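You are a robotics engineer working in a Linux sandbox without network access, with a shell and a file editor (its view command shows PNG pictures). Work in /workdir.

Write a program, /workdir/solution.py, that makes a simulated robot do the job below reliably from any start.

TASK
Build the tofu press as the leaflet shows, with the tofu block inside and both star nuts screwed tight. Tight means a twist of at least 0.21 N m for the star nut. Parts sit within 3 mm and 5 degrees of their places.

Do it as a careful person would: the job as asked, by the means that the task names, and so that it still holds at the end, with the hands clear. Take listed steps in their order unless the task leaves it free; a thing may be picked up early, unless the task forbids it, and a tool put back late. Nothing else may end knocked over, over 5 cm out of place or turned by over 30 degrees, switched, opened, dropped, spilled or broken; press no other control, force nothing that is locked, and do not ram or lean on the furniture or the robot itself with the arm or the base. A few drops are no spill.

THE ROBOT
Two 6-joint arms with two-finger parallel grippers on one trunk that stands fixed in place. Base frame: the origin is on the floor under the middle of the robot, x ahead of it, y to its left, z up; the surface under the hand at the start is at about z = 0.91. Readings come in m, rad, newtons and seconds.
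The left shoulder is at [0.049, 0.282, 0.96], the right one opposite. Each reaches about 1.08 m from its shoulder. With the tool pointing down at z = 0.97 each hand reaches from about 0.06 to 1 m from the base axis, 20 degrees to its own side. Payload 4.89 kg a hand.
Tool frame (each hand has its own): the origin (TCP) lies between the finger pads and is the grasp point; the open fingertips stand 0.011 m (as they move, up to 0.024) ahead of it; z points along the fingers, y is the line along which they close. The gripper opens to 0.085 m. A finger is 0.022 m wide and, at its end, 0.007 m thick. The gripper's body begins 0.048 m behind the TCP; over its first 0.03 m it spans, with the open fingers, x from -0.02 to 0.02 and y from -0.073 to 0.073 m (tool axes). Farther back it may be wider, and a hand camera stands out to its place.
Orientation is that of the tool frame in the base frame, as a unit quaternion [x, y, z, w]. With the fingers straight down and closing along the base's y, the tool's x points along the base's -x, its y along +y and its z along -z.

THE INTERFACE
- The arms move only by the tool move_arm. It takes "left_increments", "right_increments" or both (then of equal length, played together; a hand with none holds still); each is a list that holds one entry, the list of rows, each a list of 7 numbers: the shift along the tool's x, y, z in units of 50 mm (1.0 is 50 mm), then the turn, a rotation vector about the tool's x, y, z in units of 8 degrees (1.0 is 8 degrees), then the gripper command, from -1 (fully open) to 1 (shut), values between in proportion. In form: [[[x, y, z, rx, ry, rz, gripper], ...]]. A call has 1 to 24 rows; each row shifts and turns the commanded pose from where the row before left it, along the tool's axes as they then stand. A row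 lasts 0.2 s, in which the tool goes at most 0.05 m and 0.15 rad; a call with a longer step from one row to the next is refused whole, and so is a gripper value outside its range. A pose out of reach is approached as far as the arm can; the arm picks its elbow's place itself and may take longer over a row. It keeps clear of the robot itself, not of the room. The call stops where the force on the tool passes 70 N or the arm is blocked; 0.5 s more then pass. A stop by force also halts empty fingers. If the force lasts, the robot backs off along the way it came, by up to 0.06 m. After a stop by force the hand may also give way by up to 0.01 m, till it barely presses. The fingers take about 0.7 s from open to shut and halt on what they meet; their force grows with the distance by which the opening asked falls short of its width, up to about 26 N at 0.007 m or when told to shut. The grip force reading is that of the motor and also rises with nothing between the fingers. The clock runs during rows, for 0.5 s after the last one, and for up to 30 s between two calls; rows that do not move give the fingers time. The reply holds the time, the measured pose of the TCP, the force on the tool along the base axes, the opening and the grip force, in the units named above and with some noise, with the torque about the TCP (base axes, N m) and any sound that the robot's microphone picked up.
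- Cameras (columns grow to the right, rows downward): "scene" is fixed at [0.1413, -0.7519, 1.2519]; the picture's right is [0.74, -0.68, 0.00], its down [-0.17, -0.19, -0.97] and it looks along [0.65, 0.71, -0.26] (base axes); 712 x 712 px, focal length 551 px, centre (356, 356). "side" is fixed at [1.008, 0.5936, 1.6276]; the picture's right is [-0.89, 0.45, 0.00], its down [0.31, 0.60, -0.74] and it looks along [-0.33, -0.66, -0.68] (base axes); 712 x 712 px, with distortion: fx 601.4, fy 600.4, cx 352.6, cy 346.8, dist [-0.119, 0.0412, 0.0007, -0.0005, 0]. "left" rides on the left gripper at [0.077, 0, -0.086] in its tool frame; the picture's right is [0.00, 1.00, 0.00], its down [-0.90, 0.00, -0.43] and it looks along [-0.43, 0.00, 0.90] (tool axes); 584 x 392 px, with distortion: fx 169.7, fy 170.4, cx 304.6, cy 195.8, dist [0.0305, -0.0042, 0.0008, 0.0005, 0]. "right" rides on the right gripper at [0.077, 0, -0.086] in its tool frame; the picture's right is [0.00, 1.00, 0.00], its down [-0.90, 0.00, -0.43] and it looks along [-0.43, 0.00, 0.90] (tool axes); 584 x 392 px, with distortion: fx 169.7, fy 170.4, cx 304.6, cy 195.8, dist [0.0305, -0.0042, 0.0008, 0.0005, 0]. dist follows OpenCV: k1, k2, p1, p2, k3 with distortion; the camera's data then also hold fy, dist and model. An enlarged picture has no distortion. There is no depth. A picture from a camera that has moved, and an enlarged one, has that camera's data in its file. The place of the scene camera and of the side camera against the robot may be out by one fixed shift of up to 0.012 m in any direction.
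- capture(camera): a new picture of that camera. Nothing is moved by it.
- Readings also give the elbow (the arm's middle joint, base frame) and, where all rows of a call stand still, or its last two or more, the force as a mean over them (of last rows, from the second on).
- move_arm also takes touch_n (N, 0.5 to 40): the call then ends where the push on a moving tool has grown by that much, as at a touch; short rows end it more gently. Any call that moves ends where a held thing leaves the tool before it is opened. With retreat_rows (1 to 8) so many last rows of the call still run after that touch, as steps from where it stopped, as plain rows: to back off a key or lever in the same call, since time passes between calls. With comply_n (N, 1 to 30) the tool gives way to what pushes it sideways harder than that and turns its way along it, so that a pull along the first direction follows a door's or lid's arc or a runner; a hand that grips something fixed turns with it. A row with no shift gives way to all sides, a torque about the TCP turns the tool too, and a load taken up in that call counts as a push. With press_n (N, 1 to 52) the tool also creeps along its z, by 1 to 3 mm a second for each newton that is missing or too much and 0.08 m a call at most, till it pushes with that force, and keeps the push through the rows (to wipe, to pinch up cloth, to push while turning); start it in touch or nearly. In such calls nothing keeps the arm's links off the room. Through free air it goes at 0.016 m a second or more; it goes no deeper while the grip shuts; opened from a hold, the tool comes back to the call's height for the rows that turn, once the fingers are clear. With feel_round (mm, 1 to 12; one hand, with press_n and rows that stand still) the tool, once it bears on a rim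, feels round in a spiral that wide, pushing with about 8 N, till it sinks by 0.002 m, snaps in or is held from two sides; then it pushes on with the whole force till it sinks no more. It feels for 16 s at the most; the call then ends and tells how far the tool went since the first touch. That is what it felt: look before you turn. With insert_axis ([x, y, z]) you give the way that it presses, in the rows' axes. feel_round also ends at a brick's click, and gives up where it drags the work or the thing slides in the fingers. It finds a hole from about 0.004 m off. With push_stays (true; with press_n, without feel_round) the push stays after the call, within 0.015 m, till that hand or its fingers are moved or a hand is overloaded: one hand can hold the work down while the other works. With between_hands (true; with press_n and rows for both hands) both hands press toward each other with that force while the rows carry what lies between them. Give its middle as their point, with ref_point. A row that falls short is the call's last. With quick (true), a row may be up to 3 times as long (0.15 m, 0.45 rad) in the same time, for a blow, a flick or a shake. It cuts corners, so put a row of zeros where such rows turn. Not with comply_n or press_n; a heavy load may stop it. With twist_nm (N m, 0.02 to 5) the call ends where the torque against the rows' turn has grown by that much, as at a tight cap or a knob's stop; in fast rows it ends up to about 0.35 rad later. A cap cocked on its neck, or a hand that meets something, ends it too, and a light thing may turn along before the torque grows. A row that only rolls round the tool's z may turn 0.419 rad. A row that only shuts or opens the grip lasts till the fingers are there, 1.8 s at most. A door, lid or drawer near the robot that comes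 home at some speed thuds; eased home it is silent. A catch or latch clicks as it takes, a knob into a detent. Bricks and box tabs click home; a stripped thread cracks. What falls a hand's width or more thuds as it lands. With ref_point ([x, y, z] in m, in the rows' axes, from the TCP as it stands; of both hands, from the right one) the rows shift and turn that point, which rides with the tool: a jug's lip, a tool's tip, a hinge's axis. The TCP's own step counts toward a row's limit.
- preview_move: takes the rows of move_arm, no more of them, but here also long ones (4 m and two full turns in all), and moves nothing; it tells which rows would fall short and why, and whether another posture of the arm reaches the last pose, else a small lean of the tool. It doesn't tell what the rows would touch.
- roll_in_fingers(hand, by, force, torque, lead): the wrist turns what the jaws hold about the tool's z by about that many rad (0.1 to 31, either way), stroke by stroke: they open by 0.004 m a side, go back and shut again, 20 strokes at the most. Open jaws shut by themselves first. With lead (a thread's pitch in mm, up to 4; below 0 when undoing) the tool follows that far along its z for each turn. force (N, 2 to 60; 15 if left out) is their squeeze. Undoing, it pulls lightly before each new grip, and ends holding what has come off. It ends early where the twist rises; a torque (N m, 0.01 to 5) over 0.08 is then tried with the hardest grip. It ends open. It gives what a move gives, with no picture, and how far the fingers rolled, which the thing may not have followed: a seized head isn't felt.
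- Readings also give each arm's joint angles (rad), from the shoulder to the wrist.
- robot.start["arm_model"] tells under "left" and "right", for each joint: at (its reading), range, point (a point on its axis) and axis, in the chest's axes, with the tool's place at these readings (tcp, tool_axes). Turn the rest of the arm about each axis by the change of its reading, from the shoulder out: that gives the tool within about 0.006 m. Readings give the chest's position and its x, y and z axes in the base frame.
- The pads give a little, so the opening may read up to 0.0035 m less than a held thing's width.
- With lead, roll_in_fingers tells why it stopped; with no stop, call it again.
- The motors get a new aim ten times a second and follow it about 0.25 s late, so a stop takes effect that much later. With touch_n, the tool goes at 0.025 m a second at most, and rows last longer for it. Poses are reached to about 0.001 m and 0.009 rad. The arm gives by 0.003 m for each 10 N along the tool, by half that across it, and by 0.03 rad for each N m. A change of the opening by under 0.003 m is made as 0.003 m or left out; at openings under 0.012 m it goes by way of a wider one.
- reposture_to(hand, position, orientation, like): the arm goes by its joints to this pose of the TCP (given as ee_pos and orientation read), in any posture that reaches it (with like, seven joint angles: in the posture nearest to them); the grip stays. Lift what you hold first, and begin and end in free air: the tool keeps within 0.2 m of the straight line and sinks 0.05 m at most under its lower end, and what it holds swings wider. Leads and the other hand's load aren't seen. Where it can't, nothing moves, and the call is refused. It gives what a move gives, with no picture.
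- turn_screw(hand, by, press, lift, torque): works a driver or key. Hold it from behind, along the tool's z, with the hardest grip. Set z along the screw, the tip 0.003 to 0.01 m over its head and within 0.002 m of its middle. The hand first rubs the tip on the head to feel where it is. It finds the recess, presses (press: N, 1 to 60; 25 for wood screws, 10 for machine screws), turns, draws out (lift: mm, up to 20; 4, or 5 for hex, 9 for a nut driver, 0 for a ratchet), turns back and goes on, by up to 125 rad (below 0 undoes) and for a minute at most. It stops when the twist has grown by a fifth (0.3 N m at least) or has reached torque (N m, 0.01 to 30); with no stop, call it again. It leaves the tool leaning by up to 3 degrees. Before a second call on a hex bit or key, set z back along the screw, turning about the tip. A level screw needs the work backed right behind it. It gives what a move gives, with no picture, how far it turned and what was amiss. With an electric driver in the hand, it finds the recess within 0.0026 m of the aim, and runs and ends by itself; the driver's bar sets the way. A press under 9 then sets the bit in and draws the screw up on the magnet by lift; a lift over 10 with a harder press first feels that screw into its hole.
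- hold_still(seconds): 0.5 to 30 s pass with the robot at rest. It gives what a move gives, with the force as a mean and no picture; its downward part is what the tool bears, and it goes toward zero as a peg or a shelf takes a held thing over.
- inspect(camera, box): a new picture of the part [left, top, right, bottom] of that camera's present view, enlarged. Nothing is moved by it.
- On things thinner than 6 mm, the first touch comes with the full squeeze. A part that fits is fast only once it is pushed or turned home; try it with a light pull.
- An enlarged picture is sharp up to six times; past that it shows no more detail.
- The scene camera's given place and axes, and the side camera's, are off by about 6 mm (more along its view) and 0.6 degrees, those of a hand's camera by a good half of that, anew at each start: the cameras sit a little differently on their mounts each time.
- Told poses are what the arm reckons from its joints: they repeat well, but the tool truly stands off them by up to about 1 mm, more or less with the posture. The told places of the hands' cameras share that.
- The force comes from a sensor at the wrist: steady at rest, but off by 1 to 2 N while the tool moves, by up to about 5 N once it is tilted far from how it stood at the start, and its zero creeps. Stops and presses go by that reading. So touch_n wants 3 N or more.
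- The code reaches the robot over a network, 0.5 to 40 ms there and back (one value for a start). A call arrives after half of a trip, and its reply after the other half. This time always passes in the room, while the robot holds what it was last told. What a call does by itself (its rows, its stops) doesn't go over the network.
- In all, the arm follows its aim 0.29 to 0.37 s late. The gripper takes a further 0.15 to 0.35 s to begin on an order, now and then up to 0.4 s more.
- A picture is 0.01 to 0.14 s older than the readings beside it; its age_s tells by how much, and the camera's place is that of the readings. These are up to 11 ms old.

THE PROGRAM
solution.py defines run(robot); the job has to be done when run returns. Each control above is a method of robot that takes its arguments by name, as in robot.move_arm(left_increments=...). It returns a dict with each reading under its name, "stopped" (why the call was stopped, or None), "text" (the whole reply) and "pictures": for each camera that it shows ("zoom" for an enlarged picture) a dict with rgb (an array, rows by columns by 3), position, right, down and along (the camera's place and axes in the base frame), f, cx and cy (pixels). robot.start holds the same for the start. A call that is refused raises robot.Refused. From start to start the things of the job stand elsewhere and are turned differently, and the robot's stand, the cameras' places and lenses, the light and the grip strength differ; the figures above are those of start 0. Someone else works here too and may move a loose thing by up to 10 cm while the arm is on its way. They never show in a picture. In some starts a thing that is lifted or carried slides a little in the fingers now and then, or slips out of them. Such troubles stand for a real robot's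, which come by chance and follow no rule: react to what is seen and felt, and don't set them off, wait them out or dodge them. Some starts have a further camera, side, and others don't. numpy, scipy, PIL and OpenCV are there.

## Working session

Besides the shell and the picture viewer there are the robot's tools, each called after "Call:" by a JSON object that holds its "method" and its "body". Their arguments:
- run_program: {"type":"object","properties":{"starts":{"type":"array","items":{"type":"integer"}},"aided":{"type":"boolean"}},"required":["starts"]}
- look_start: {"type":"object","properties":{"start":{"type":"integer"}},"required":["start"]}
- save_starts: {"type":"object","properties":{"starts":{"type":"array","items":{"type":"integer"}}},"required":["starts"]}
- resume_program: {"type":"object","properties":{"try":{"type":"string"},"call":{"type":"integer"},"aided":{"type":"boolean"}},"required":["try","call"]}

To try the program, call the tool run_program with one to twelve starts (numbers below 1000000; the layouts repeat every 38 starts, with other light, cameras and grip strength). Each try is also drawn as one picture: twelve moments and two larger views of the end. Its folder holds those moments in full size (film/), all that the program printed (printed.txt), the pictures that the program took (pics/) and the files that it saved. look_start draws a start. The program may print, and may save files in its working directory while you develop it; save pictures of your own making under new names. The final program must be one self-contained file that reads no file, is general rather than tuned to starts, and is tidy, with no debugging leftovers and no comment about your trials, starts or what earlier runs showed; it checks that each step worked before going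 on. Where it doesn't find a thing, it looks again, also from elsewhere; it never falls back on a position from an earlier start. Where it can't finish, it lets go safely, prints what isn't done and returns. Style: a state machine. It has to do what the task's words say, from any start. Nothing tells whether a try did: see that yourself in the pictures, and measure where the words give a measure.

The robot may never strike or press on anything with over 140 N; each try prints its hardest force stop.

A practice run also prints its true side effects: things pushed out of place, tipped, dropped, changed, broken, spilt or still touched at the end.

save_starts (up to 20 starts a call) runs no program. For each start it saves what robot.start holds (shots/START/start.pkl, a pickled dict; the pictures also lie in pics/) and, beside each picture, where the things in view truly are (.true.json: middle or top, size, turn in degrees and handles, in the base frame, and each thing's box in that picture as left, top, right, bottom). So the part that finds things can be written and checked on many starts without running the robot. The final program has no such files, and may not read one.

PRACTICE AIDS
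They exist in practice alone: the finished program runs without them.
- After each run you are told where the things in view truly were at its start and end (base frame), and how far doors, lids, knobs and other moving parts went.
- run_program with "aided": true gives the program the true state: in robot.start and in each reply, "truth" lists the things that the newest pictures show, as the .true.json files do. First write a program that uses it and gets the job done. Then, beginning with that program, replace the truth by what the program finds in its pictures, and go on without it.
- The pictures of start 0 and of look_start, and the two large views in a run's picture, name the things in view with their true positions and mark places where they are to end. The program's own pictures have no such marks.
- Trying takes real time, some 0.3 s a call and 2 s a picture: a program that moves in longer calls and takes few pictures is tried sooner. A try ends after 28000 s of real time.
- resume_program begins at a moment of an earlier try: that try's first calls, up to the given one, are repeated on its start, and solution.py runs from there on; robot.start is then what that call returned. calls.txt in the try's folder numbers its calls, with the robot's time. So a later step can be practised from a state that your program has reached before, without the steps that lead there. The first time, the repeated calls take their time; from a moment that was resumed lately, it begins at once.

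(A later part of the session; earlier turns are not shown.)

Call:
{"method": "run_program", "body": {"starts": [33], "aided": true}}

```text
start 33: the program ran to its end; ended at 272 s after 227 calls; force stops 0; side effects: tp long1 is still touched; picture: runs/021_start33/film.png
truly, at the start (base frame, m): press base middle [0.608, -0.014, 0.967], turned 46.0 degrees; long mould board middle [0.755, 0.133, 0.943], turned -133.0 degrees; short mould board middle [0.691, 0.194, 0.94], turned -133.0 degrees; long mould board middle [0.787, 0.103, 0.943], turned -133.0 degrees; short mould board middle [0.723, 0.164, 0.94], turned -133.0 degrees; drain grid middle [0.391, -0.247, 0.914], turned -151.0 degrees; tofu block middle [0.395, -0.04, 0.931], turned -131.0 degrees; pressing lid middle [0.462, -0.141, 0.926], turned -37.0 degrees; press bar middle [0.515, 0.108, 0.917], turned -135.0 degrees; star nut middle [0.357, -0.146, 0.921], turned 142.0 degrees; star nut middle [0.291, -0.166, 0.921], turned 150.0 degrees; trivet middle [0.566, -0.325, 0.919], turned -135.0 degrees; measuring jug middle [0.728, -0.162, 0.982], turned -105.0 degrees; tofu dish middle [0.395, -0.04, 0.915], turned -131.0 degrees; press leaflet middle [0.803, -0.423, 1.043], turned -135.0 degrees
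truly, at the end (base frame, m): press base middle [0.628, -0.013, 0.967], turned 48.0 degrees; long mould board middle [0.755, 0.133, 0.943], turned -133.0 degrees; short mould board middle [0.691, 0.194, 0.94], turned -133.0 degrees; long mould board middle [0.603, 0.009, 0.963], turned -132.0 degrees; short mould board middle [0.723, 0.164, 0.94], turned -133.0 degrees; drain grid middle [0.391, -0.247, 0.914], turned -151.0 degrees; tofu block middle [0.395, -0.04, 0.931], turned -131.0 degrees; pressing lid middle [0.462, -0.141, 0.926], turned -37.0 degrees; press bar middle [0.515, 0.108, 0.917], turned -135.0 degrees; star nut middle [0.357, -0.146, 0.921], turned 142.0 degrees; star nut middle [0.291, -0.166, 0.921], turned 150.0 degrees; kitchen scale tare button middle [0.777, 0.008, 0.929], slid to -0.0 (shut 0.0, open 0.002); measuring jug middle [0.728, -0.162, 0.982], turned -105.0 degrees; board rack middle [0.739, 0.148, 0.917], turned -133.0 degrees; tofu dish middle [0.395, -0.04, 0.915], turned -131.0 degrees; kitchen scale middle [0.877, -0.014, 0.919], turned -135.0 degrees
truly, parts that move: kitchen scale tare button slides from 0 (shut) to 2 (open) mm: -0 at the start, -0 to -0 on the way, -0 at the end; dial turns from 0 (shut) to 355 (open) degrees: 0 at the start, 0 to 0 on the way, 0 at the end
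insert: the long board does not go in
Not done: long board, long board, short board, short board, drain grid, tofu, lid, bar, star nut, star nut
```

```bash
cd /workdir; cut -c1-190 runs/021_start33/log.txt | head -150
```

```text
[0] == SURVEY step 0 right sim 0 real 0 cpu 1
[3]      v0 scan base r6 sup 0.71 seen 0.94 d [ 2.98 -0.65 -0.    0.    0.    0.42] [0.606, -0.016, 0.91]
[3]      v0 scan drain grid r6 sup 0.72 seen 1.00 d [ 0.22  0.45 -0.    0.   -0.   -1.9 ] [0.39, -0.25, 0.91]
[3]      v0 scan drain grid r6 sup 0.48 seen 0.98 d [ 3.74 -2.68  0.    0.    0.    0.78] [0.695, -0.461, 0.91]
[3]      v0 scan drain grid r6 sup 0.46 seen 0.95 d [ 2.63 -1.97  0.    0.    0.    1.5 ] [0.704, -0.475, 0.91]
[3]      v0 scan drain grid r6 sup 0.57 seen 1.00 d [ 0.2  -0.96 -0.    0.    0.    1.33] [0.377, -0.257, 0.91]
[3]      v0 scan tofu r6 sup 0.78 seen 1.00 d [ 0.39  1.02  0.    0.    0.   -1.17] [0.393, -0.043, 0.915]
[3]      v0 scan lid r6 sup 0.78 seen 1.00 d [-0.99  0.24 -0.   -0.   -0.    0.32] [0.461, -0.143, 0.91]
[3]      v0 scan lid r6 sup 0.47 seen 0.85 d [ 6.49  1.92 -0.   -0.    0.    3.2 ] [0.697, -0.442, 0.91]
[3]      v0 scan lid r6 sup 0.54 seen 1.00 d [-0.52 -1.1  -0.   -0.   -0.   -1.88] [0.39, -0.249, 0.91]
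[3]      v0 scan bar r6 sup 0.70 seen 1.00 d [ 0.66  1.47 -0.    0.    0.   -0.1 ] [0.513, 0.105, 0.91]
[3]      v0 scan bar r6 sup 0.57 seen 0.55 d [ 4.76 -0.44 -0.    0.   -0.   -1.  ] [0.722, -0.438, 0.91]
[3]      v0 scan star nut r6 sup 0.63 seen 1.00 d [-0.34  0.36 -0.    0.    0.    2.18] [0.356, -0.148, 0.91]
[3]      v0 scan star nut r6 sup 0.63 seen 1.00 d [-1.38 -0.5  -0.   -0.    0.    0.81] [0.291, -0.169, 0.91]
[3]      v0 scan star nut r6 sup 0.47 seen 1.00 d [ 1.73  1.67 -0.   -0.    0.   -1.51] [0.655, -0.492, 0.91]
[5]      v1 scan rack r6 sup 0.59 seen 0.98 d [-0.33  1.8  -0.    0.   -0.   -1.58] [0.738, 0.146, 0.91]
[5] == PLAN step 0 right sim 14.4 real 19 cpu 8
[5]    plan long board right cost 4.8 tool [ 8.38 -0.   55.02] tilt 20 seat [ 0. 34. 14.]
[5] == FETCH step 0 right sim 14.4 real 20 cpu 9
[12]      v2 calibrate base r8 sup 0.69 seen 0.98 d [ 0.56 -2.59 -2.01  0.15 -0.26 -0.08] 
[12]      v3 calibrate base r8 sup 0.70 seen 1.00 d [ 3.95  1.53 -1.76 -0.02 -0.02 -0.12] 
[12]      v4 calibrate base r8 sup 0.71 seen 1.00 d [ 6.19 -4.1  -1.68  0.05 -0.12 -0.08] 
[12]      v2 calibrate base r2 sup 0.69 seen 0.98 d [-0.13  0.15 -0.23  0.16 -0.22  0.02] 
[12]      v3 calibrate base r2 sup 0.70 seen 1.00 d [-0.02 -0.09  0.02  0.01 -0.06 -0.03] 
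[12]      v4 calibrate base r2 sup 0.71 seen 1.00 d [ 0.13  0.01  0.1   0.01 -0.12  0.02] 
[12]      v2 calibrate base r1 sup 0.69 seen 0.98 d [-0.13  0.15 -0.23  0.16 -0.22  0.02] 
[12]      v3 calibrate base r1 sup 0.70 seen 1.00 d [-0.   -0.1   0.02  0.   -0.04 -0.03] 
[12]      v4 calibrate base r1 sup 0.71 seen 1.00 d [ 0.13  0.01  0.1   0.02 -0.12  0.02] 
[12]    mount right [ 1.55  3.64 -0.27  0.03 -0.06  0.16] base [0.6094, -0.0142] 45.7962156813071
[15]      v5 locate rack r12 sup 0.70 seen 0.83 d [-3.08  0.27  0.   -0.   -0.   -0.01] 
[15]      v5 locate long board r3 sup 0.73 seen 1.00 d [ 0.04  0.08  0.    0.   -0.    0.01] 
[17]      feel False short [ 0.48 -0.5  -1.02] F [-1.6 -1.   0. ] M [ 0.13 -0.21  0.01]
[18]      grip 0.0 gap 0.0101 33.3
[20] == CARRY step 0 right sim 52.1 real 54 cpu 10
[22]      v6 observe long board r1 sup 0.61 seen 0.98 d [-0.64 -0.1  -0.36 -0.09  1.61  0.14] 
[22]      v6 observe long board r9 sup 0.61 seen 0.98 d [-0.63 -0.1  -0.36 -0.09  1.58  0.14] 
[22]      v6 observe base r10 sup 0.72 seen 0.61 d [ 0.34 -0.67 -0.9  -0.04  0.01  0.12] 
[22]      part in seat [ -0.37  -0.88 145.36  -0.19   1.58  -0.25] in hand [-0.82  0.01  0.69  0.    1.76  0.01]
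[22] == INSERT step 0 right sim 56.1 real 60 cpu 10
[24]      feel False short [ 0.01  0.22 -0.69] F [-1.2 -1.  -0.2] M [ 0.11 -0.14  0.04]
[25]      v7 observe long board r1 sup 0.60 seen 0.98 d [-1.19 -0.05  0.78 -0.01  2.29 -0.05] 
[25]      v7 observe long board r9 sup 0.61 seen 0.96 d [-1.24 -0.06  0.84  0.01  2.37 -0.08] 
[25]      v7 observe base r3 sup 0.68 seen 0.56 d [-0.29  0.26  0.08 -0.01 -0.03  0.02] 
[25]      part in seat [-1.64  0.16  8.51  0.03  2.23 -0.34] in hand [-1.99 -0.04  1.5  -0.01  4.05 -0.04]
[33]      settle 7 calls, miss [[0.13, 0.23, 0.08], [0.09, 0.27, -0.09]]
[34]      v8 observe long board r1 sup 0.58 seen 0.98 d [-0.28 -0.02 -0.06 -0.01  0.24  0.05] 
[34]      v8 observe long board r9 sup 0.58 seen 0.98 d [-0.29 -0.02 -0.06 -0.01  0.25  0.05] 
[34]      v8 observe base r3 sup 0.67 seen 0.57 d [ 0.21  0.22  0.02  0.01 -0.04  0.04] 
[34]      part in seat [ 0.15  0.29  8.49 -0.13  0.16  0.03] in hand [-2.28 -0.06  1.45 -0.02  4.29  0.01]
[41]      settle 7 calls, miss [[0.06, -0.18, -0.51], [-0.11, -0.01, 0.11]]
[42]    ! move_arm stopped in row 6 (right hand): the force on the tool changed by as much as was asked; the commanded pose now lies on the row's line, as far along as the tool got {} rF [-1
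[42]      feel True short [0.49 1.34 4.54] F [-1.6 -0.3  0.2] M [ 0.12 -0.18  0.04]
[45]      feel False short [ 0.16 -0.35 -0.21] F [-2.   0.1  0.1] M [ 0.23 -0.01  0.14]
[46]      v9 observe long board r1 sup 0.60 seen 0.94 d [ 0.03 -0.05  0.02 -0.   -0.14 -0.03] 
[46]      v9 observe long board r9 sup 0.60 seen 0.94 d [ 0.03 -0.05  0.02 -0.   -0.14 -0.03] 
[46]      v9 observe base r3 sup 0.68 seen 0.58 d [ 0.4  -0.56  0.2  -0.01 -0.02  0.1 ] 
[46]      part in seat [ 0.84 -0.25  8.07  0.   -0.52 -0.01] in hand [-2.24 -0.11  1.47 -0.03  4.16 -0.02]
[57]      settle 11 calls, miss [[0.07, -0.06, 0.76], [-0.15, 0.15, 0.05]]
[58]    ! move_arm stopped in row 7 (right hand): the force on the tool changed by as much as was asked; the commanded pose now lies on the row's line, as far along as the tool got {} rF [-0
[58]      feel True short [-0.47 -0.32  4.58] F [-0.5 -0.3  1.9] M [ 0.23 -0.11  0.09]
[61]    ! move_arm stopped in row 4 (right hand): the force on the tool changed by as much as was asked; the commanded pose now lies on the row's line, as far along as the tool got {} rF [0.
[61]      feel True short [ 0.55 -0.59  2.13] F [0.5 0.1 1.4] M [ 0.1  -0.04  0.06]
[63]      v10 observe long board r1 sup 0.61 seen 0.98 d [-0.13  0.07 -0.05 -0.    0.17  0.01] 
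[63]      v10 observe long board r9 sup 0.61 seen 0.98 d [-0.13  0.07 -0.04 -0.    0.18  0.01] 
[63]      v10 observe base r3 sup 0.69 seen 0.58 d [ 0.92 -0.37  0.03 -0.02 -0.03  0.32] 
[63]      part in seat [ 1.29  1.09 20.02  0.29 -0.24 -0.36] in hand [-2.37 -0.04  1.44 -0.03  4.32 -0.01]
[73]      settle 9 calls, miss [[-0.07, 0.1, 0.76], [-0.16, 0.18, -0.34]]
[74]      v11 observe long board r1 sup 0.61 seen 0.94 d [-0.03 -0.12 -0.02 -0.04 -0.14 -0.16] 
[74]      v11 observe long board r9 sup 0.61 seen 0.94 d [-0.01 -0.11 -0.02 -0.04 -0.16 -0.16] 
[74]      v11 observe base r3 sup 0.69 seen 0.57 d [ 1.09 -0.71  0.11  0.   -0.02  0.24] 
[74]      part in seat [ 0.94 -0.26  8.18 -0.03 -0.61 -0.35] in hand [-2.4  -0.15  1.42 -0.07  4.18 -0.17]
[86]      settle 12 calls, miss [[-0.4, 0.59, 0.47], [-0.08, 0.28, -0.84]]
[87]    ! move_arm stopped in row 8 (right hand): the force on the tool changed by as much as was asked; the commanded pose now lies on the row's line, as far along as the tool got {} rF [-0
[87]      feel True short [-0.21  0.03  5.04] F [-0.1 -0.1  0.8] M [ 0.13 -0.16  0.02]
[90]      feel False short [-0.07 -0.4   1.46] F [ 0.1 -1.7  2.5] M [ 0.21 -0.32 -0.06]
[91]      v12 observe long board r1 sup 0.63 seen 0.98 d [-0.16  0.1  -0.06  0.08  0.06  0.18] 
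[91]      v12 observe long board r9 sup 0.63 seen 0.98 d [-0.16  0.1  -0.06  0.08  0.07  0.18] 
[91]      v12 observe base r3 sup 0.70 seen 0.57 d [ 0.21 -1.81  0.04 -0.02 -0.02 -0.02] 
[91]      part in seat [ 0.39 -1.34  9.86  0.16  0.03 -0.13] in hand [-2.56 -0.05  1.37  0.02  4.24  0.01]
[100]      settle 9 calls, miss [[-0.1, -0.01, 1.15], [-0.27, 0.14, -0.14]]
[101]    ! move_arm stopped in row 7 (right hand): the force on the tool changed by as much as was asked; the commanded pose now lies on the row's line, as far along as the tool got {} rF [0
[101]      feel True short [-0.32  0.22  4.28] F [ 0.2 -0.7  0.8] M [ 0.25 -0.07  0.08]
[104]      feel False short [-0.43 -0.78 -0.11] F [-0.8  0.  -1.1] M [0.16 0.   0.12]
[105]      v13 observe long board r1 sup 0.58 seen 0.98 d [-0.04  0.05 -0.05  0.03  0.04 -0.04] 
[105]      v13 observe long board r9 sup 0.58 seen 0.98 d [-0.04  0.05 -0.05  0.03  0.04 -0.04] 
[105]      v13 observe base r3 sup 0.69 seen 0.56 d [ 1.66 -0.38  0.32  0.01 -0.03  0.45] 
[105]      part in seat [ 2.52 -0.46  7.98 -0.3  -0.33 -0.34] in hand [-2.61  0.    1.32  0.04  4.28 -0.03]
[106]      settle 1 calls, miss [[-0.15, 0.12, 1.16], [0.02, -0.04, 0.29]]
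[107]    ! move_arm stopped in row 7 (right hand): the force on the tool changed by as much as was asked; the commanded pose now lies on the row's line, as far along as the tool got {} rF [-
[107]      feel True short [-0.44 -0.29  4.08] F [-1.3 -0.9  1.1] M [ 0.22 -0.19  0.05]
[110]      feel False short [-0.39 -0.7  -0.47] F [-0.1 -1.2 -0.4] M [ 0.14 -0.01  0.07]
[111]      v14 observe long board r1 sup 0.63 seen 0.94 d [-0.08 -0.06  0.06 -0.01  0.08 -0.02] 
[111]      v14 observe long board r9 sup 0.63 seen 0.94 d [-0.09 -0.06  0.07 -0.01  0.09 -0.02] 
[111]      v14 observe base r3 sup 0.69 seen 0.58 d [-0.2  -0.27  0.05  0.   -0.04 -0.14] 
[111]      part in seat [ 0.79 -0.24  8.02 -0.13 -0.19  0.02] in hand [-2.68 -0.06  1.39  0.03  4.36 -0.05]
[123]      settle 12 calls, miss [[-0.21, 0.5, 0.5], [-0.33, 0.62, 0.43]]
[124]    ! move_arm stopped in row 7 (right hand): the force on the tool changed by as much as was asked; the commanded pose now lies on the row's line, as far along as the tool got {} rF [0
[124]      feel True short [-0.51 -0.83  4.02] F [ 0.6 -0.1  0.5] M [ 0.16 -0.05  0.07]
[127]      feel False short [-0.43 -1.11 -0.42] F [-0.4 -0.7 -0.6] M [ 0.08 -0.06  0.04]
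[128]      v15 observe long board r1 sup 0.61 seen 1.00 d [-0.19  0.   -0.21 -0.05  0.16  0.05] 
[128]      v15 observe long board r9 sup 0.62 seen 1.00 d [-0.2  -0.   -0.2  -0.05  0.17  0.04] 
[128]      v15 observe base r3 sup 0.68 seen 0.56 d [ 1.51 -1.14  0.1  -0.   -0.02 -0.1 ] 
[128]      part in seat [ 2.86 -0.8   7.74 -0.18 -0.27  0.16] in hand [-2.89 -0.06  1.2  -0.02  4.52  0.  ]
[141]      settle 12 calls, miss [[-0.3, 0.43, 1.27], [-0.19, 0.33, 0.83]]
[142]      v16 observe long board r1 sup 0.63 seen 0.95 d [-0.25 -0.06  0.07 -0.01  0.17  0.06] 
[142]      v16 observe long board r9 sup 0.63 seen 0.95 d [-0.25 -0.07  0.08 -0.01  0.17  0.05] 
[142]      v16 observe base r3 sup 0.69 seen 0.57 d [ 2.05 -1.89  0.26 -0.01 -0.04  0.53] 
[142]      part in seat [ 1.98 -1.13  7.36 -0.43 -0.03 -0.53] in hand [-3.14 -0.12  1.29 -0.03  4.69  0.06]
[155]      settle 12 calls, miss [[-0.5, 0.26, 0.61], [-0.19, -0.02, -0.07]]
[156]      v17 observe long board r1 sup 0.62 seen 1.00 d [ 0.11  0.02 -0.12 -0.02 -0.31  0.03] 
[156]      v17 observe long board r9 sup 0.62 seen 1.00 d [ 0.1   0.02 -0.11 -0.02 -0.29  0.03] 
[156]      v17 observe base r3 sup 0.69 seen 0.57 d [ 1.27 -1.88  0.32 -0.02 -0.02  0.2 ] 
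[156]      part in seat [ 1.5  -1.13  8.06 -0.4  -0.58 -0.35] in hand [-3.04 -0.1   1.16 -0.05  4.38  0.09]
[167]      settle 11 calls, miss [[0.09, 0.34, 1.99], [0.09, 0.32, 0.14]]
[168]    ! move_arm stopped in row 7 (right hand): the force on the tool changed by as much as was asked; the commanded pose now lies on the row's line, as far along as the tool got {} rF [-
[168]      feel True short [ 0.   -1.15  4.6 ] F [-0.9 -0.4  1.2] M [ 0.13 -0.26 -0.01]
[171]      feel False short [ 0.73 -0.08 -0.27] F [ 0.  -1.3 -0.2] M [ 0.04 -0.14 -0.01]
[172]      v18 observe long board r1 sup 0.62 seen 1.00 d [-0.15  0.04 -0.16  0.05  0.02 -0.05] 
[172]      v18 observe long board r9 sup 0.62 seen 1.00 d [-0.14  0.04 -0.16  0.04  0.02 -0.05] 
[172]      v18 observe base r3 sup 0.70 seen 0.57 d [ 0.68 -2.08  0.3  -0.   -0.03  0.59] 
[172]      part in seat [-0.25 -1.54  7.77 -0.07 -0.04 -0.76] in hand [-3.2  -0.06  1.02 -0.    4.41  0.04]
[183]      settle 11 calls, miss [[-0.19, 0.12, 0.81], [-0.03, -0.03, 0.84]]
[184]    ! move_arm stopped in row 6 (right hand): the force on the tool changed by as much as was asked; the commanded pose now lies on the row's line, as far along as the tool got {} rF [-
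[184]      feel True short [-0.71 -0.25  4.  ] F [-0.1 -0.8  1.2] M [ 0.29 -0.16  0.07]
[187]      feel False short [0.4  0.44 1.67] F [-1.3 -0.6  2.1] M [ 0.37 -0.15  0.14]
[188]      v19 observe long board r1 sup 0.61 seen 0.95 d [-0.11 -0.05 -0.07 -0.01  0.08 -0.05] 
[188]      v19 observe long board r9 sup 0.61 seen 0.95 d [-0.11 -0.05 -0.07 -0.01  0.07 -0.05] 
[188]      v19 observe base r3 sup 0.68 seen 0.57 d [ 1.04 -0.58  0.2   0.   -0.04  0.48] 
[188]      part in seat [ 0.09 -0.74  9.89 -0.14 -0.01 -0.62] in hand [-3.32 -0.11  0.96 -0.01  4.48 -0.01]
[195]      settle 7 calls, miss [[0.02, -0.08, 1.24], [-0.02, -0.04, 0.82]]
[196]    ! move_arm stopped in row 7 (right hand): the force on the tool changed by as much as was asked; the commanded pose now lies on the row's line, as far along as the tool got {} rF [-
[196]      feel True short [0.22 0.32 3.84] F [-0.8 -0.8  0.7] M [ 0.22 -0.15  0.05]
[199]      feel False short [ 0.6  -0.64  2.19] F [-0.9 -1.5  3.1] M [ 0.31 -0.16  0.09]
[200]      v20 observe long board r1 sup 0.60 seen 1.00 d [ 0.06 -0.01 -0.12 -0.06 -0.28  0.03] 
[200]      v20 observe long board r9 sup 0.60 seen 0.96 d [ 0.03 -0.02 -0.08 -0.05 -0.23  0.01] 
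[200]      v20 observe base r3 sup 0.68 seen 0.59 d [ 0.71 -0.27  0.32 -0.01 -0.04  0.12] 
[200]      part in seat [ 0.54  0.89 10.29  0.18 -0.09 -0.4 ] in hand [-3.26 -0.12  0.83 -0.08  4.21  0.02]
[213]      settle 12 calls, miss [[-0.4, -0.04, 0.76], [-0.19, -0.22, -0.07]]
[214]      v21 observe long board r1 sup 0.61 seen 1.00 d [-0.18  0.08  0.    0.05  0.16  0.1 ] 
[214]      v21 observe long board r9 sup 0.62 seen 1.00 d [-0.2   0.08  0.01  0.05  0.2   0.1 ] 
[214]      v21 observe base r3 sup 0.68 seen 0.57 d [ 0.95 -1.44  0.3   0.   -0.05 -0.19] 
[214]      part in seat [ 0.18 -0.83  8.17  0.04 -0.19  0.17] in hand [-3.44 -0.04  0.85 -0.02  4.37  0.11]
[225]      settle 11 calls, miss [[0.03, 0.36, 1.32], [0.22, 0.19, 0.39]]
[226]    ! move_arm stopped in row 6 (right hand): the force on the tool changed by as much as was asked; the commanded pose now lies on the row's line, as far along as the tool got {} rF [-
[226]      feel True short [0.42 0.41 3.94] F [-1.1 -0.1  0.8] M [ 0.15 -0.04  0.08]
[227] PRINT insert: the long board does not go in
[227] == RECOVER step 0 right sim 272.4 real 381 cpu 14
[227] == GIVE_UP step 0 right sim 272.4 real 381 cpu 14
[227] PRINT Not done: long board, long board, short board, short board, drain grid, tofu, lid, bar, star nut, star nut
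[227] end real 381 cpu 14
```

```bash
cd /workdir; wc -l src/*.py dev/*.py; cat src/a_geometry.py src/b_parts.py
```

```text
   193 src/a_geometry.py
   118 src/b_parts.py
   211 src/c_vision.py
   221 src/d_arm.py
   182 src/e_scene.py
   149 src/f_plan.py
   356 src/g_job.py
   159 dev/ba.py
    11 dev/common.py
    21 dev/cstat.py
    17 dev/hb.py
    77 dev/hooks.py
    46 dev/lib0.py
    38 dev/lib1.py
    17 dev/m1.py
    21 dev/m2.py
    13 dev/m3.py
    19 dev/m4.py
    21 dev/m5.py
    10 dev/mont.py
    28 dev/pt.py
    19 dev/q.py
    36 dev/reach.py
    16 dev/reach2.py
    24 dev/rect.py
    16 dev/rk.py
    34 dev/show.py
    35 dev/vt.py
  2108 total
import collections
import enum
import itertools
import math

import cv2
import numpy as np
from scipy import ndimage
from scipy.optimize import least_squares
from scipy.spatial.transform import Rotation

MM = 1e-3
DEG = math.pi / 180
UP = np.array([0.0, 0.0, 1.0])


# ---------------------------------------------------------------------------
# Poses are 4 x 4 matrices
# ---------------------------------------------------------------------------

def pose(position=(0, 0, 0), rotation=np.eye(3)):
    T = np.eye(4)
    T[:3, :3] = rotation
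    T[:3, 3] = position
    return T


def shift(x=0.0, y=0.0, z=0.0):
    return pose((x, y, z))


def turn(x=0.0, y=0.0, z=0.0):
    return pose(rotation=Rotation.from_rotvec([x, y, z]).as_matrix())


def twist(v):
    return shift(*v[:3]) @ turn(*v[3:])


def untwist(T):
    return np.r_[T[:3, 3], Rotation.from_matrix(T[:3, :3]).as_rotvec()]


def inv(T):
    return pose(-T[:3, :3].T @ T[:3, 3], T[:3, :3].T)


def apply(T, points):
    return np.asarray(points) @ T[:3, :3].T + T[:3, 3]


def about(point, move):
    """A move along the base axes that turns about the given point."""
    return shift(*point) @ move @ shift(*-np.asarray(point))


def heading(T):
    return math.atan2(T[1, 0], T[0, 0])


def wrap(angle, period=2 * math.pi):
    return (angle + period / 2) % period - period / 2


def unit(v):
    v = np.asarray(v, float)
    return v / np.maximum(np.linalg.norm(v, axis=-1, keepdims=True), 1e-12)


def norm(v):
    return float(np.linalg.norm(v))


# ---------------------------------------------------------------------------
# Edge models
# ---------------------------------------------------------------------------

def rounded(length, width, radius, steps=4):
    """Anticlockwise outline of a rectangle with round corners."""
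    points = []
    for k, (sx, sy) in enumerate([(1, 1), (-1, 1), (-1, -1), (1, -1)]):
        for a in (np.linspace(0, 90, steps + 1) if radius else [0]):
            a = (a + 90 * k) * DEG
            points.append([sx * (length / 2 - radius) + radius * math.cos(a),
                           sy * (width / 2 - radius) + radius * math.sin(a)])
    return np.array(points)


def circle(radius, count=24):
    a = np.arange(count) * 2 * math.pi / count
    return np.c_[np.cos(a), np.sin(a)] * np.reshape(radius, (-1, 1))


class Shape:
    """Points along a part's edges and the boxes that its bulk fills. Built in mm, kept in m."""

    def __init__(self, spacing=2.5):
        self.spacing = spacing
        self.samples = np.zeros((0, 14))
        self.boxes = []

    point = property(lambda self: self.samples[:, 0:3])
    tangent = property(lambda self: self.samples[:, 3:6])
    face_a = property(lambda self: self.samples[:, 6:9])
    face_b = property(lambda self: self.samples[:, 9:12])
    convex = property(lambda self: self.samples[:, 12] > 0)
    span = property(lambda self: self.samples[:, 13])

    def prism(self, outline, bottom, top, chamfer=0.0, frame=np.eye(4), hole=False, rims=(True, True)):
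        """Add the edges of an outline drawn from bottom to top, its rims chamfered."""
        ring = np.c_[outline, np.zeros(len(outline))][::-1 if hole else 1]
        out = np.cross(unit(np.roll(ring, -1, 0) - ring), UP)
        before = np.roll(out, 1, 0)
        inner = ring - chamfer * (out + before) / (1 + (out * before).sum(1))[:, None]
        rows = []

        def edge(p, q, a, b, convex, count):
            along = (np.arange(count)[:, None] + 0.5) / count
            rest = np.r_[unit(q - p), a, b, convex, norm(q - p) / count * MM]
            rows.append(np.c_[(p + along * (q - p)) * MM, np.tile(rest, (count, 1))])

        for i in range(len(ring)):
            j = (i + 1) % len(ring)
            count = max(1, round(norm(ring[j] - ring[i]) / self.spacing))
            for z, sense, shown in ((bottom, -1, rims[0]), (top, 1, rims[1])):
                cap = sense * UP
                if not shown:
                    edge(ring[i] + z * UP, ring[j] + z * UP, out[i], -cap, False, count)
                elif chamfer:
                    bevel = unit(out[i] + cap)
                    low = z * UP - chamfer * cap
                    edge(inner[i] + z * UP, inner[j] + z * UP, cap, bevel, True, count)
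                    edge(ring[i] + low, ring[j] + low, bevel, out[i], True, count)
                else:
                    edge(ring[i] + z * UP, ring[j] + z * UP, cap, out[i], True, count)
            edge(ring[i] + (bottom + chamfer) * UP, ring[i] + (top - chamfer) * UP, before[i], out[i],
                 np.cross(before[i], out[i])[2] > 0, max(1, round((top - bottom) / self.spacing)))
        self._add(np.vstack(rows), frame)
        return self

    def bulk(self, xs, ys, zs, frame=np.eye(4)):
        """Add a box that hides what lies behind it."""
        low, high = np.sort(np.array([xs, ys, zs], float), 1).T * MM
        self.boxes.append((frame @ shift(*(low + high) / 2), (high - low) / 2))
        return self

    def column(self, radius, zs, frame=np.eye(4)):
        """Add the bulk of an upright cylinder."""
        side = (-0.68 * radius, 0.68 * radius)
        return self.bulk(side, side, zs, frame).bulk(side, side, zs, frame @ turn(z=math.pi / 4))

    def join(self, other, frame):
        """Add another shape, standing at the given pose."""
        self._add(other.samples.copy(), frame)
        self.boxes += [(frame @ T, half) for T, half in other.boxes]
        return self

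    def _add(self, rows, frame):
        for k in range(0, 12, 3):
            rows[:, k:k + 3] = rows[:, k:k + 3] @ frame[:3, :3].T
        rows[:, :3] += frame[:3, 3]
        self.samples = np.vstack([self.samples, rows])

    def boxes_at(self, T):
        return [(T @ B, half) for B, half in self.boxes]


def hidden(points, eye, boxes):
    """Which points have a box between them and the eye."""
    result = np.zeros(len(points), bool)
    for T, half in boxes:
        origin = (eye - T[:3, 3]) @ T[:3, :3]
        ray = (points - eye) @ T[:3, :3]
        ray[np.abs(ray) < 1e-9] = 1e-9
        a, b = (-half - origin) / ray, (half - origin) / ray
        enter, leave = np.minimum(a, b).max(1), np.maximum(a, b).min(1)
        result |= (0 < enter) & (enter < leave) & (enter < 0.997)
    return result


def clearance(points, boxes):
    """The least distance from any of the points to any of the boxes; below zero one lies inside."""
    least = np.inf
    for T, half in boxes if len(points) else []:
        out = np.abs((points - T[:3, 3]) @ T[:3, :3]) - half
        least = min(least, (np.linalg.norm(np.maximum(out, 0), axis=1) + np.minimum(out.max(1), 0)).min())
    return least


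def lattice(boxes, steps=(-1, 1)):
    """Points spread through each box, by default its corners."""
    spread = np.array(list(itertools.product(steps, repeat=3)))
    return np.vstack([apply(T, spread * half) for T, half in boxes] or [np.zeros((0, 3))])
from a_geometry import *  # build:drop


# ---------------------------------------------------------------------------
# The kit. Each part's frame lies in the middle of its underside, x along its length.
# ---------------------------------------------------------------------------

COUNTER = 0.91
DECK, GROOVE_FLOOR, GROOVE_Y, WALL_TOP = 20, 14, 34, 70
POST_X, SHOULDER, STUD_TOP = 86, 94, 114
NOTCH_X, NOTCH_DEPTH, SLOT = 50.4, 25, 10.8
RACK_FLOOR, DISH_FLOOR = 5, 5
RACK_SLOTS = {"long board": (22, 66), "short board": (-22, -66)}


def base_shape():
    shape = Shape().prism(rounded(212, 116, 6), 3, DECK, 1)
    shape.bulk((-103, 103), (-57, 57), (0, GROOVE_FLOOR - 1)).bulk((-103, 103), (-28, 28), (0, DECK - 0.6))
    for side in (-1, 1):
        groove = rounded(136.8, SLOT, 0) + [0, side * GROOVE_Y]
        shape.prism(groove, GROOVE_FLOOR, DECK, 1, hole=True, rims=(False, True))
        shape.bulk((-103, 103), (side * 40, side * 57), (0, DECK - 0.6))
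        shape.bulk((side * 69, side * 105), (-55, 55), (0, DECK - 0.6))
        post = shift(side * POST_X * MM)
        for radius, bottom, top in ((9, DECK, SHOULDER), (4, SHOULDER, STUD_TOP)):
            shape.prism(circle(radius), bottom, top, 0.8, post, rims=(False, True))
            shape.column(radius, (bottom, top - 0.6), post)
    return shape


def rack_shape():
    shape = Shape().prism(rounded(154, 164, 6), 1, 13, 1).bulk((-75, 75), (-80, 80), (0, 12.4))
    for name, length in (("long board", 140), ("short board", 108)):
        for y in RACK_SLOTS[name]:
            shape.prism(rounded(length, 11, 0) + [0, y], RACK_FLOOR, 13, 1, hole=True, rims=(False, True))
    return shape


def board_shape(length, height, notch, notches_up):
    end, a, b, low = length / 2, notch - SLOT / 2, notch + SLOT / 2, height - NOTCH_DEPTH
    half = np.array([(end, 0), (end, height), (b, height), (b, low), (a, low), (a, height)], float)
    frame = turn(x=math.pi / 2) if notches_up else shift(z=height * MM) @ turn(x=-math.pi / 2)
    shape = Shape().prism(np.vstack([half, half[::-1] * [-1, 1]]), -5, 5, 1, frame)
    for left, right, top in ((-end, end, low), (-a, a, height), (b, end, height), (-end, -b, height)):
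        shape.bulk((left + 0.9, right - 0.9), (0.9, top - 0.9), (-4.1, 4.1), frame)
    return shape


def grid_shape():
    shape = Shape().prism(rounded(88, 55, 2, 2), 0, 9, 1).bulk((-43, 43), (-26.5, 26.5), (1.2, 7.8))
    for x in range(-30, 31, 15):
        shape.prism(rounded(4, 38, 0) + [x, 0], 0, 9, 1, hole=True)
    return shape


def tofu_shape(width=52):
    shape = Shape().prism(rounded(84, width, 2, 2), 0, 33, 1.2)
    return shape.bulk((-41, 41), (1 - width / 2, width / 2 - 1), (1, 32))


def lid_shape():
    shape = Shape().prism(rounded(88, 55, 2, 2), 0, 10, 1).bulk((-43, 43), (-26.5, 26.5), (0.6, 9.4))
    shape.prism(rounded(52, 22, 1.5, 2), 10, 31, 1, rims=(False, True))
    return shape.bulk((-25.3, 25.3), (-10.3, 10.3), (10, 30.3))


def bar_shape():
    shape = Shape().prism(rounded(204, 26, 8), 0, 14, 1.2).bulk((-99, 99), (-12, 12), (1.3, 12.7))
    for side in (-1, 1):
        shape.prism(circle(4.7, 16) + [side * POST_X, 0], 0, 14, 1.2, hole=True)
    return shape


def nut_shape():
    """A six-lobed knob on a boss; two of its flats face along y."""
    lobes = 15.6 + 1.63 * np.cos(np.arange(48) * math.pi / 4)
    shape = Shape().prism(circle(lobes, 48), 10, 23, 1).prism(circle(9), 0, 10)
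    return shape.column(14, (10.6, 22.4)).column(9, (0, 10))


Grip = collections.namedtuple("Grip", "width height offsets tilts squeeze", defaults=((0,), (0,), 0))


class Kind:
    """A sort of part: its looks, the turn after which it looks the same, and how it is held and built in.

    A grip tells the width between the pads, the fingertips' height on the part, the offsets along it and the
    tilts of the hand, the best first, and the opening to shut to. The entry is the height on the base at which
    the part begins to go in, and the play is how far it may be off there.
    """

    def __init__(self, name, shape, colours, period=math.pi, grip=None, seats=(), entry=0, play=0):
        self.name, self.shape, self.colours, self.period, self.grip = name, shape, colours, period, grip
        self.seats = [shift(x * MM, y * MM, z * MM) @ turn(z=yaw * DEG) for x, y, z, yaw in seats]
        self.entry, self.play = entry * MM, play * MM
        self.size = shape.point.max(0) * [2, 2, 1]
        self.turns = [turn(z=k * period) for k in range(round(2 * math.pi / period))]


BASE = Kind("base", base_shape(), ["brown"], grip=Grip(18, 72, (-POST_X,), (0, 15, 30)))
RACK = Kind("rack", rack_shape(), ["brown", "orange", "yellow"], 2 * math.pi)
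LONG = Kind("long board", board_shape(136, 56, NOTCH_X, True), ["orange"],
            grip=Grip(10, 32, (0, -12, 12, -24), (20, 10, 30, 0, 38, -12)),
            seats=[(0, y, GROOVE_FLOOR, 0) for y in (-GROOVE_Y, GROOVE_Y)], entry=DECK, play=0.4)
SHORT = Kind("short board", board_shape(104, 50, GROOVE_Y, False), ["yellow"],
             grip=Grip(10, 36, (-2.5, 0), (30, 25, 35)),
             seats=[(x, 0, DECK, 90) for x in (-NOTCH_X, NOTCH_X)], entry=WALL_TOP, play=0.4)
GRID = Kind("drain grid", grid_shape(), ["orange"], grip=Grip(55, 3.5, (0, -8), (0, 8, -8)),
            seats=[(0, 0, DECK, 0)], entry=WALL_TOP, play=1.0)
TOFU = Kind("tofu", tofu_shape(), ["white"], grip=Grip(52, 21, (0, -8), (0, 10, -10, 20), 44.5),
            seats=[(0, 0, 29, 0)], entry=WALL_TOP, play=2.0)
LID = Kind("lid", lid_shape(), ["orange", "yellow"], grip=Grip(22, 15, (0, -8), (0, 10, -10, 20)),
           seats=[(0, 0, 62, 0)], entry=WALL_TOP, play=1.0)
BAR = Kind("bar", bar_shape(), ["yellow"], grip=Grip(26, 3.5, (0, -10), (0, 10, -10)),
           seats=[(0, 0, SHOULDER, 0)], entry=STUD_TOP, play=0.6)
NUT = Kind("star nut", nut_shape(), ["red"], math.pi / 3, grip=Grip(29.7, 9),
           seats=[(x, 0, 108, 0) for x in (-POST_X, POST_X)], entry=STUD_TOP, play=0.8)
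LEAFLET = [LONG, LONG, SHORT, SHORT, GRID, TOFU, LID, BAR, NUT, NUT]
```

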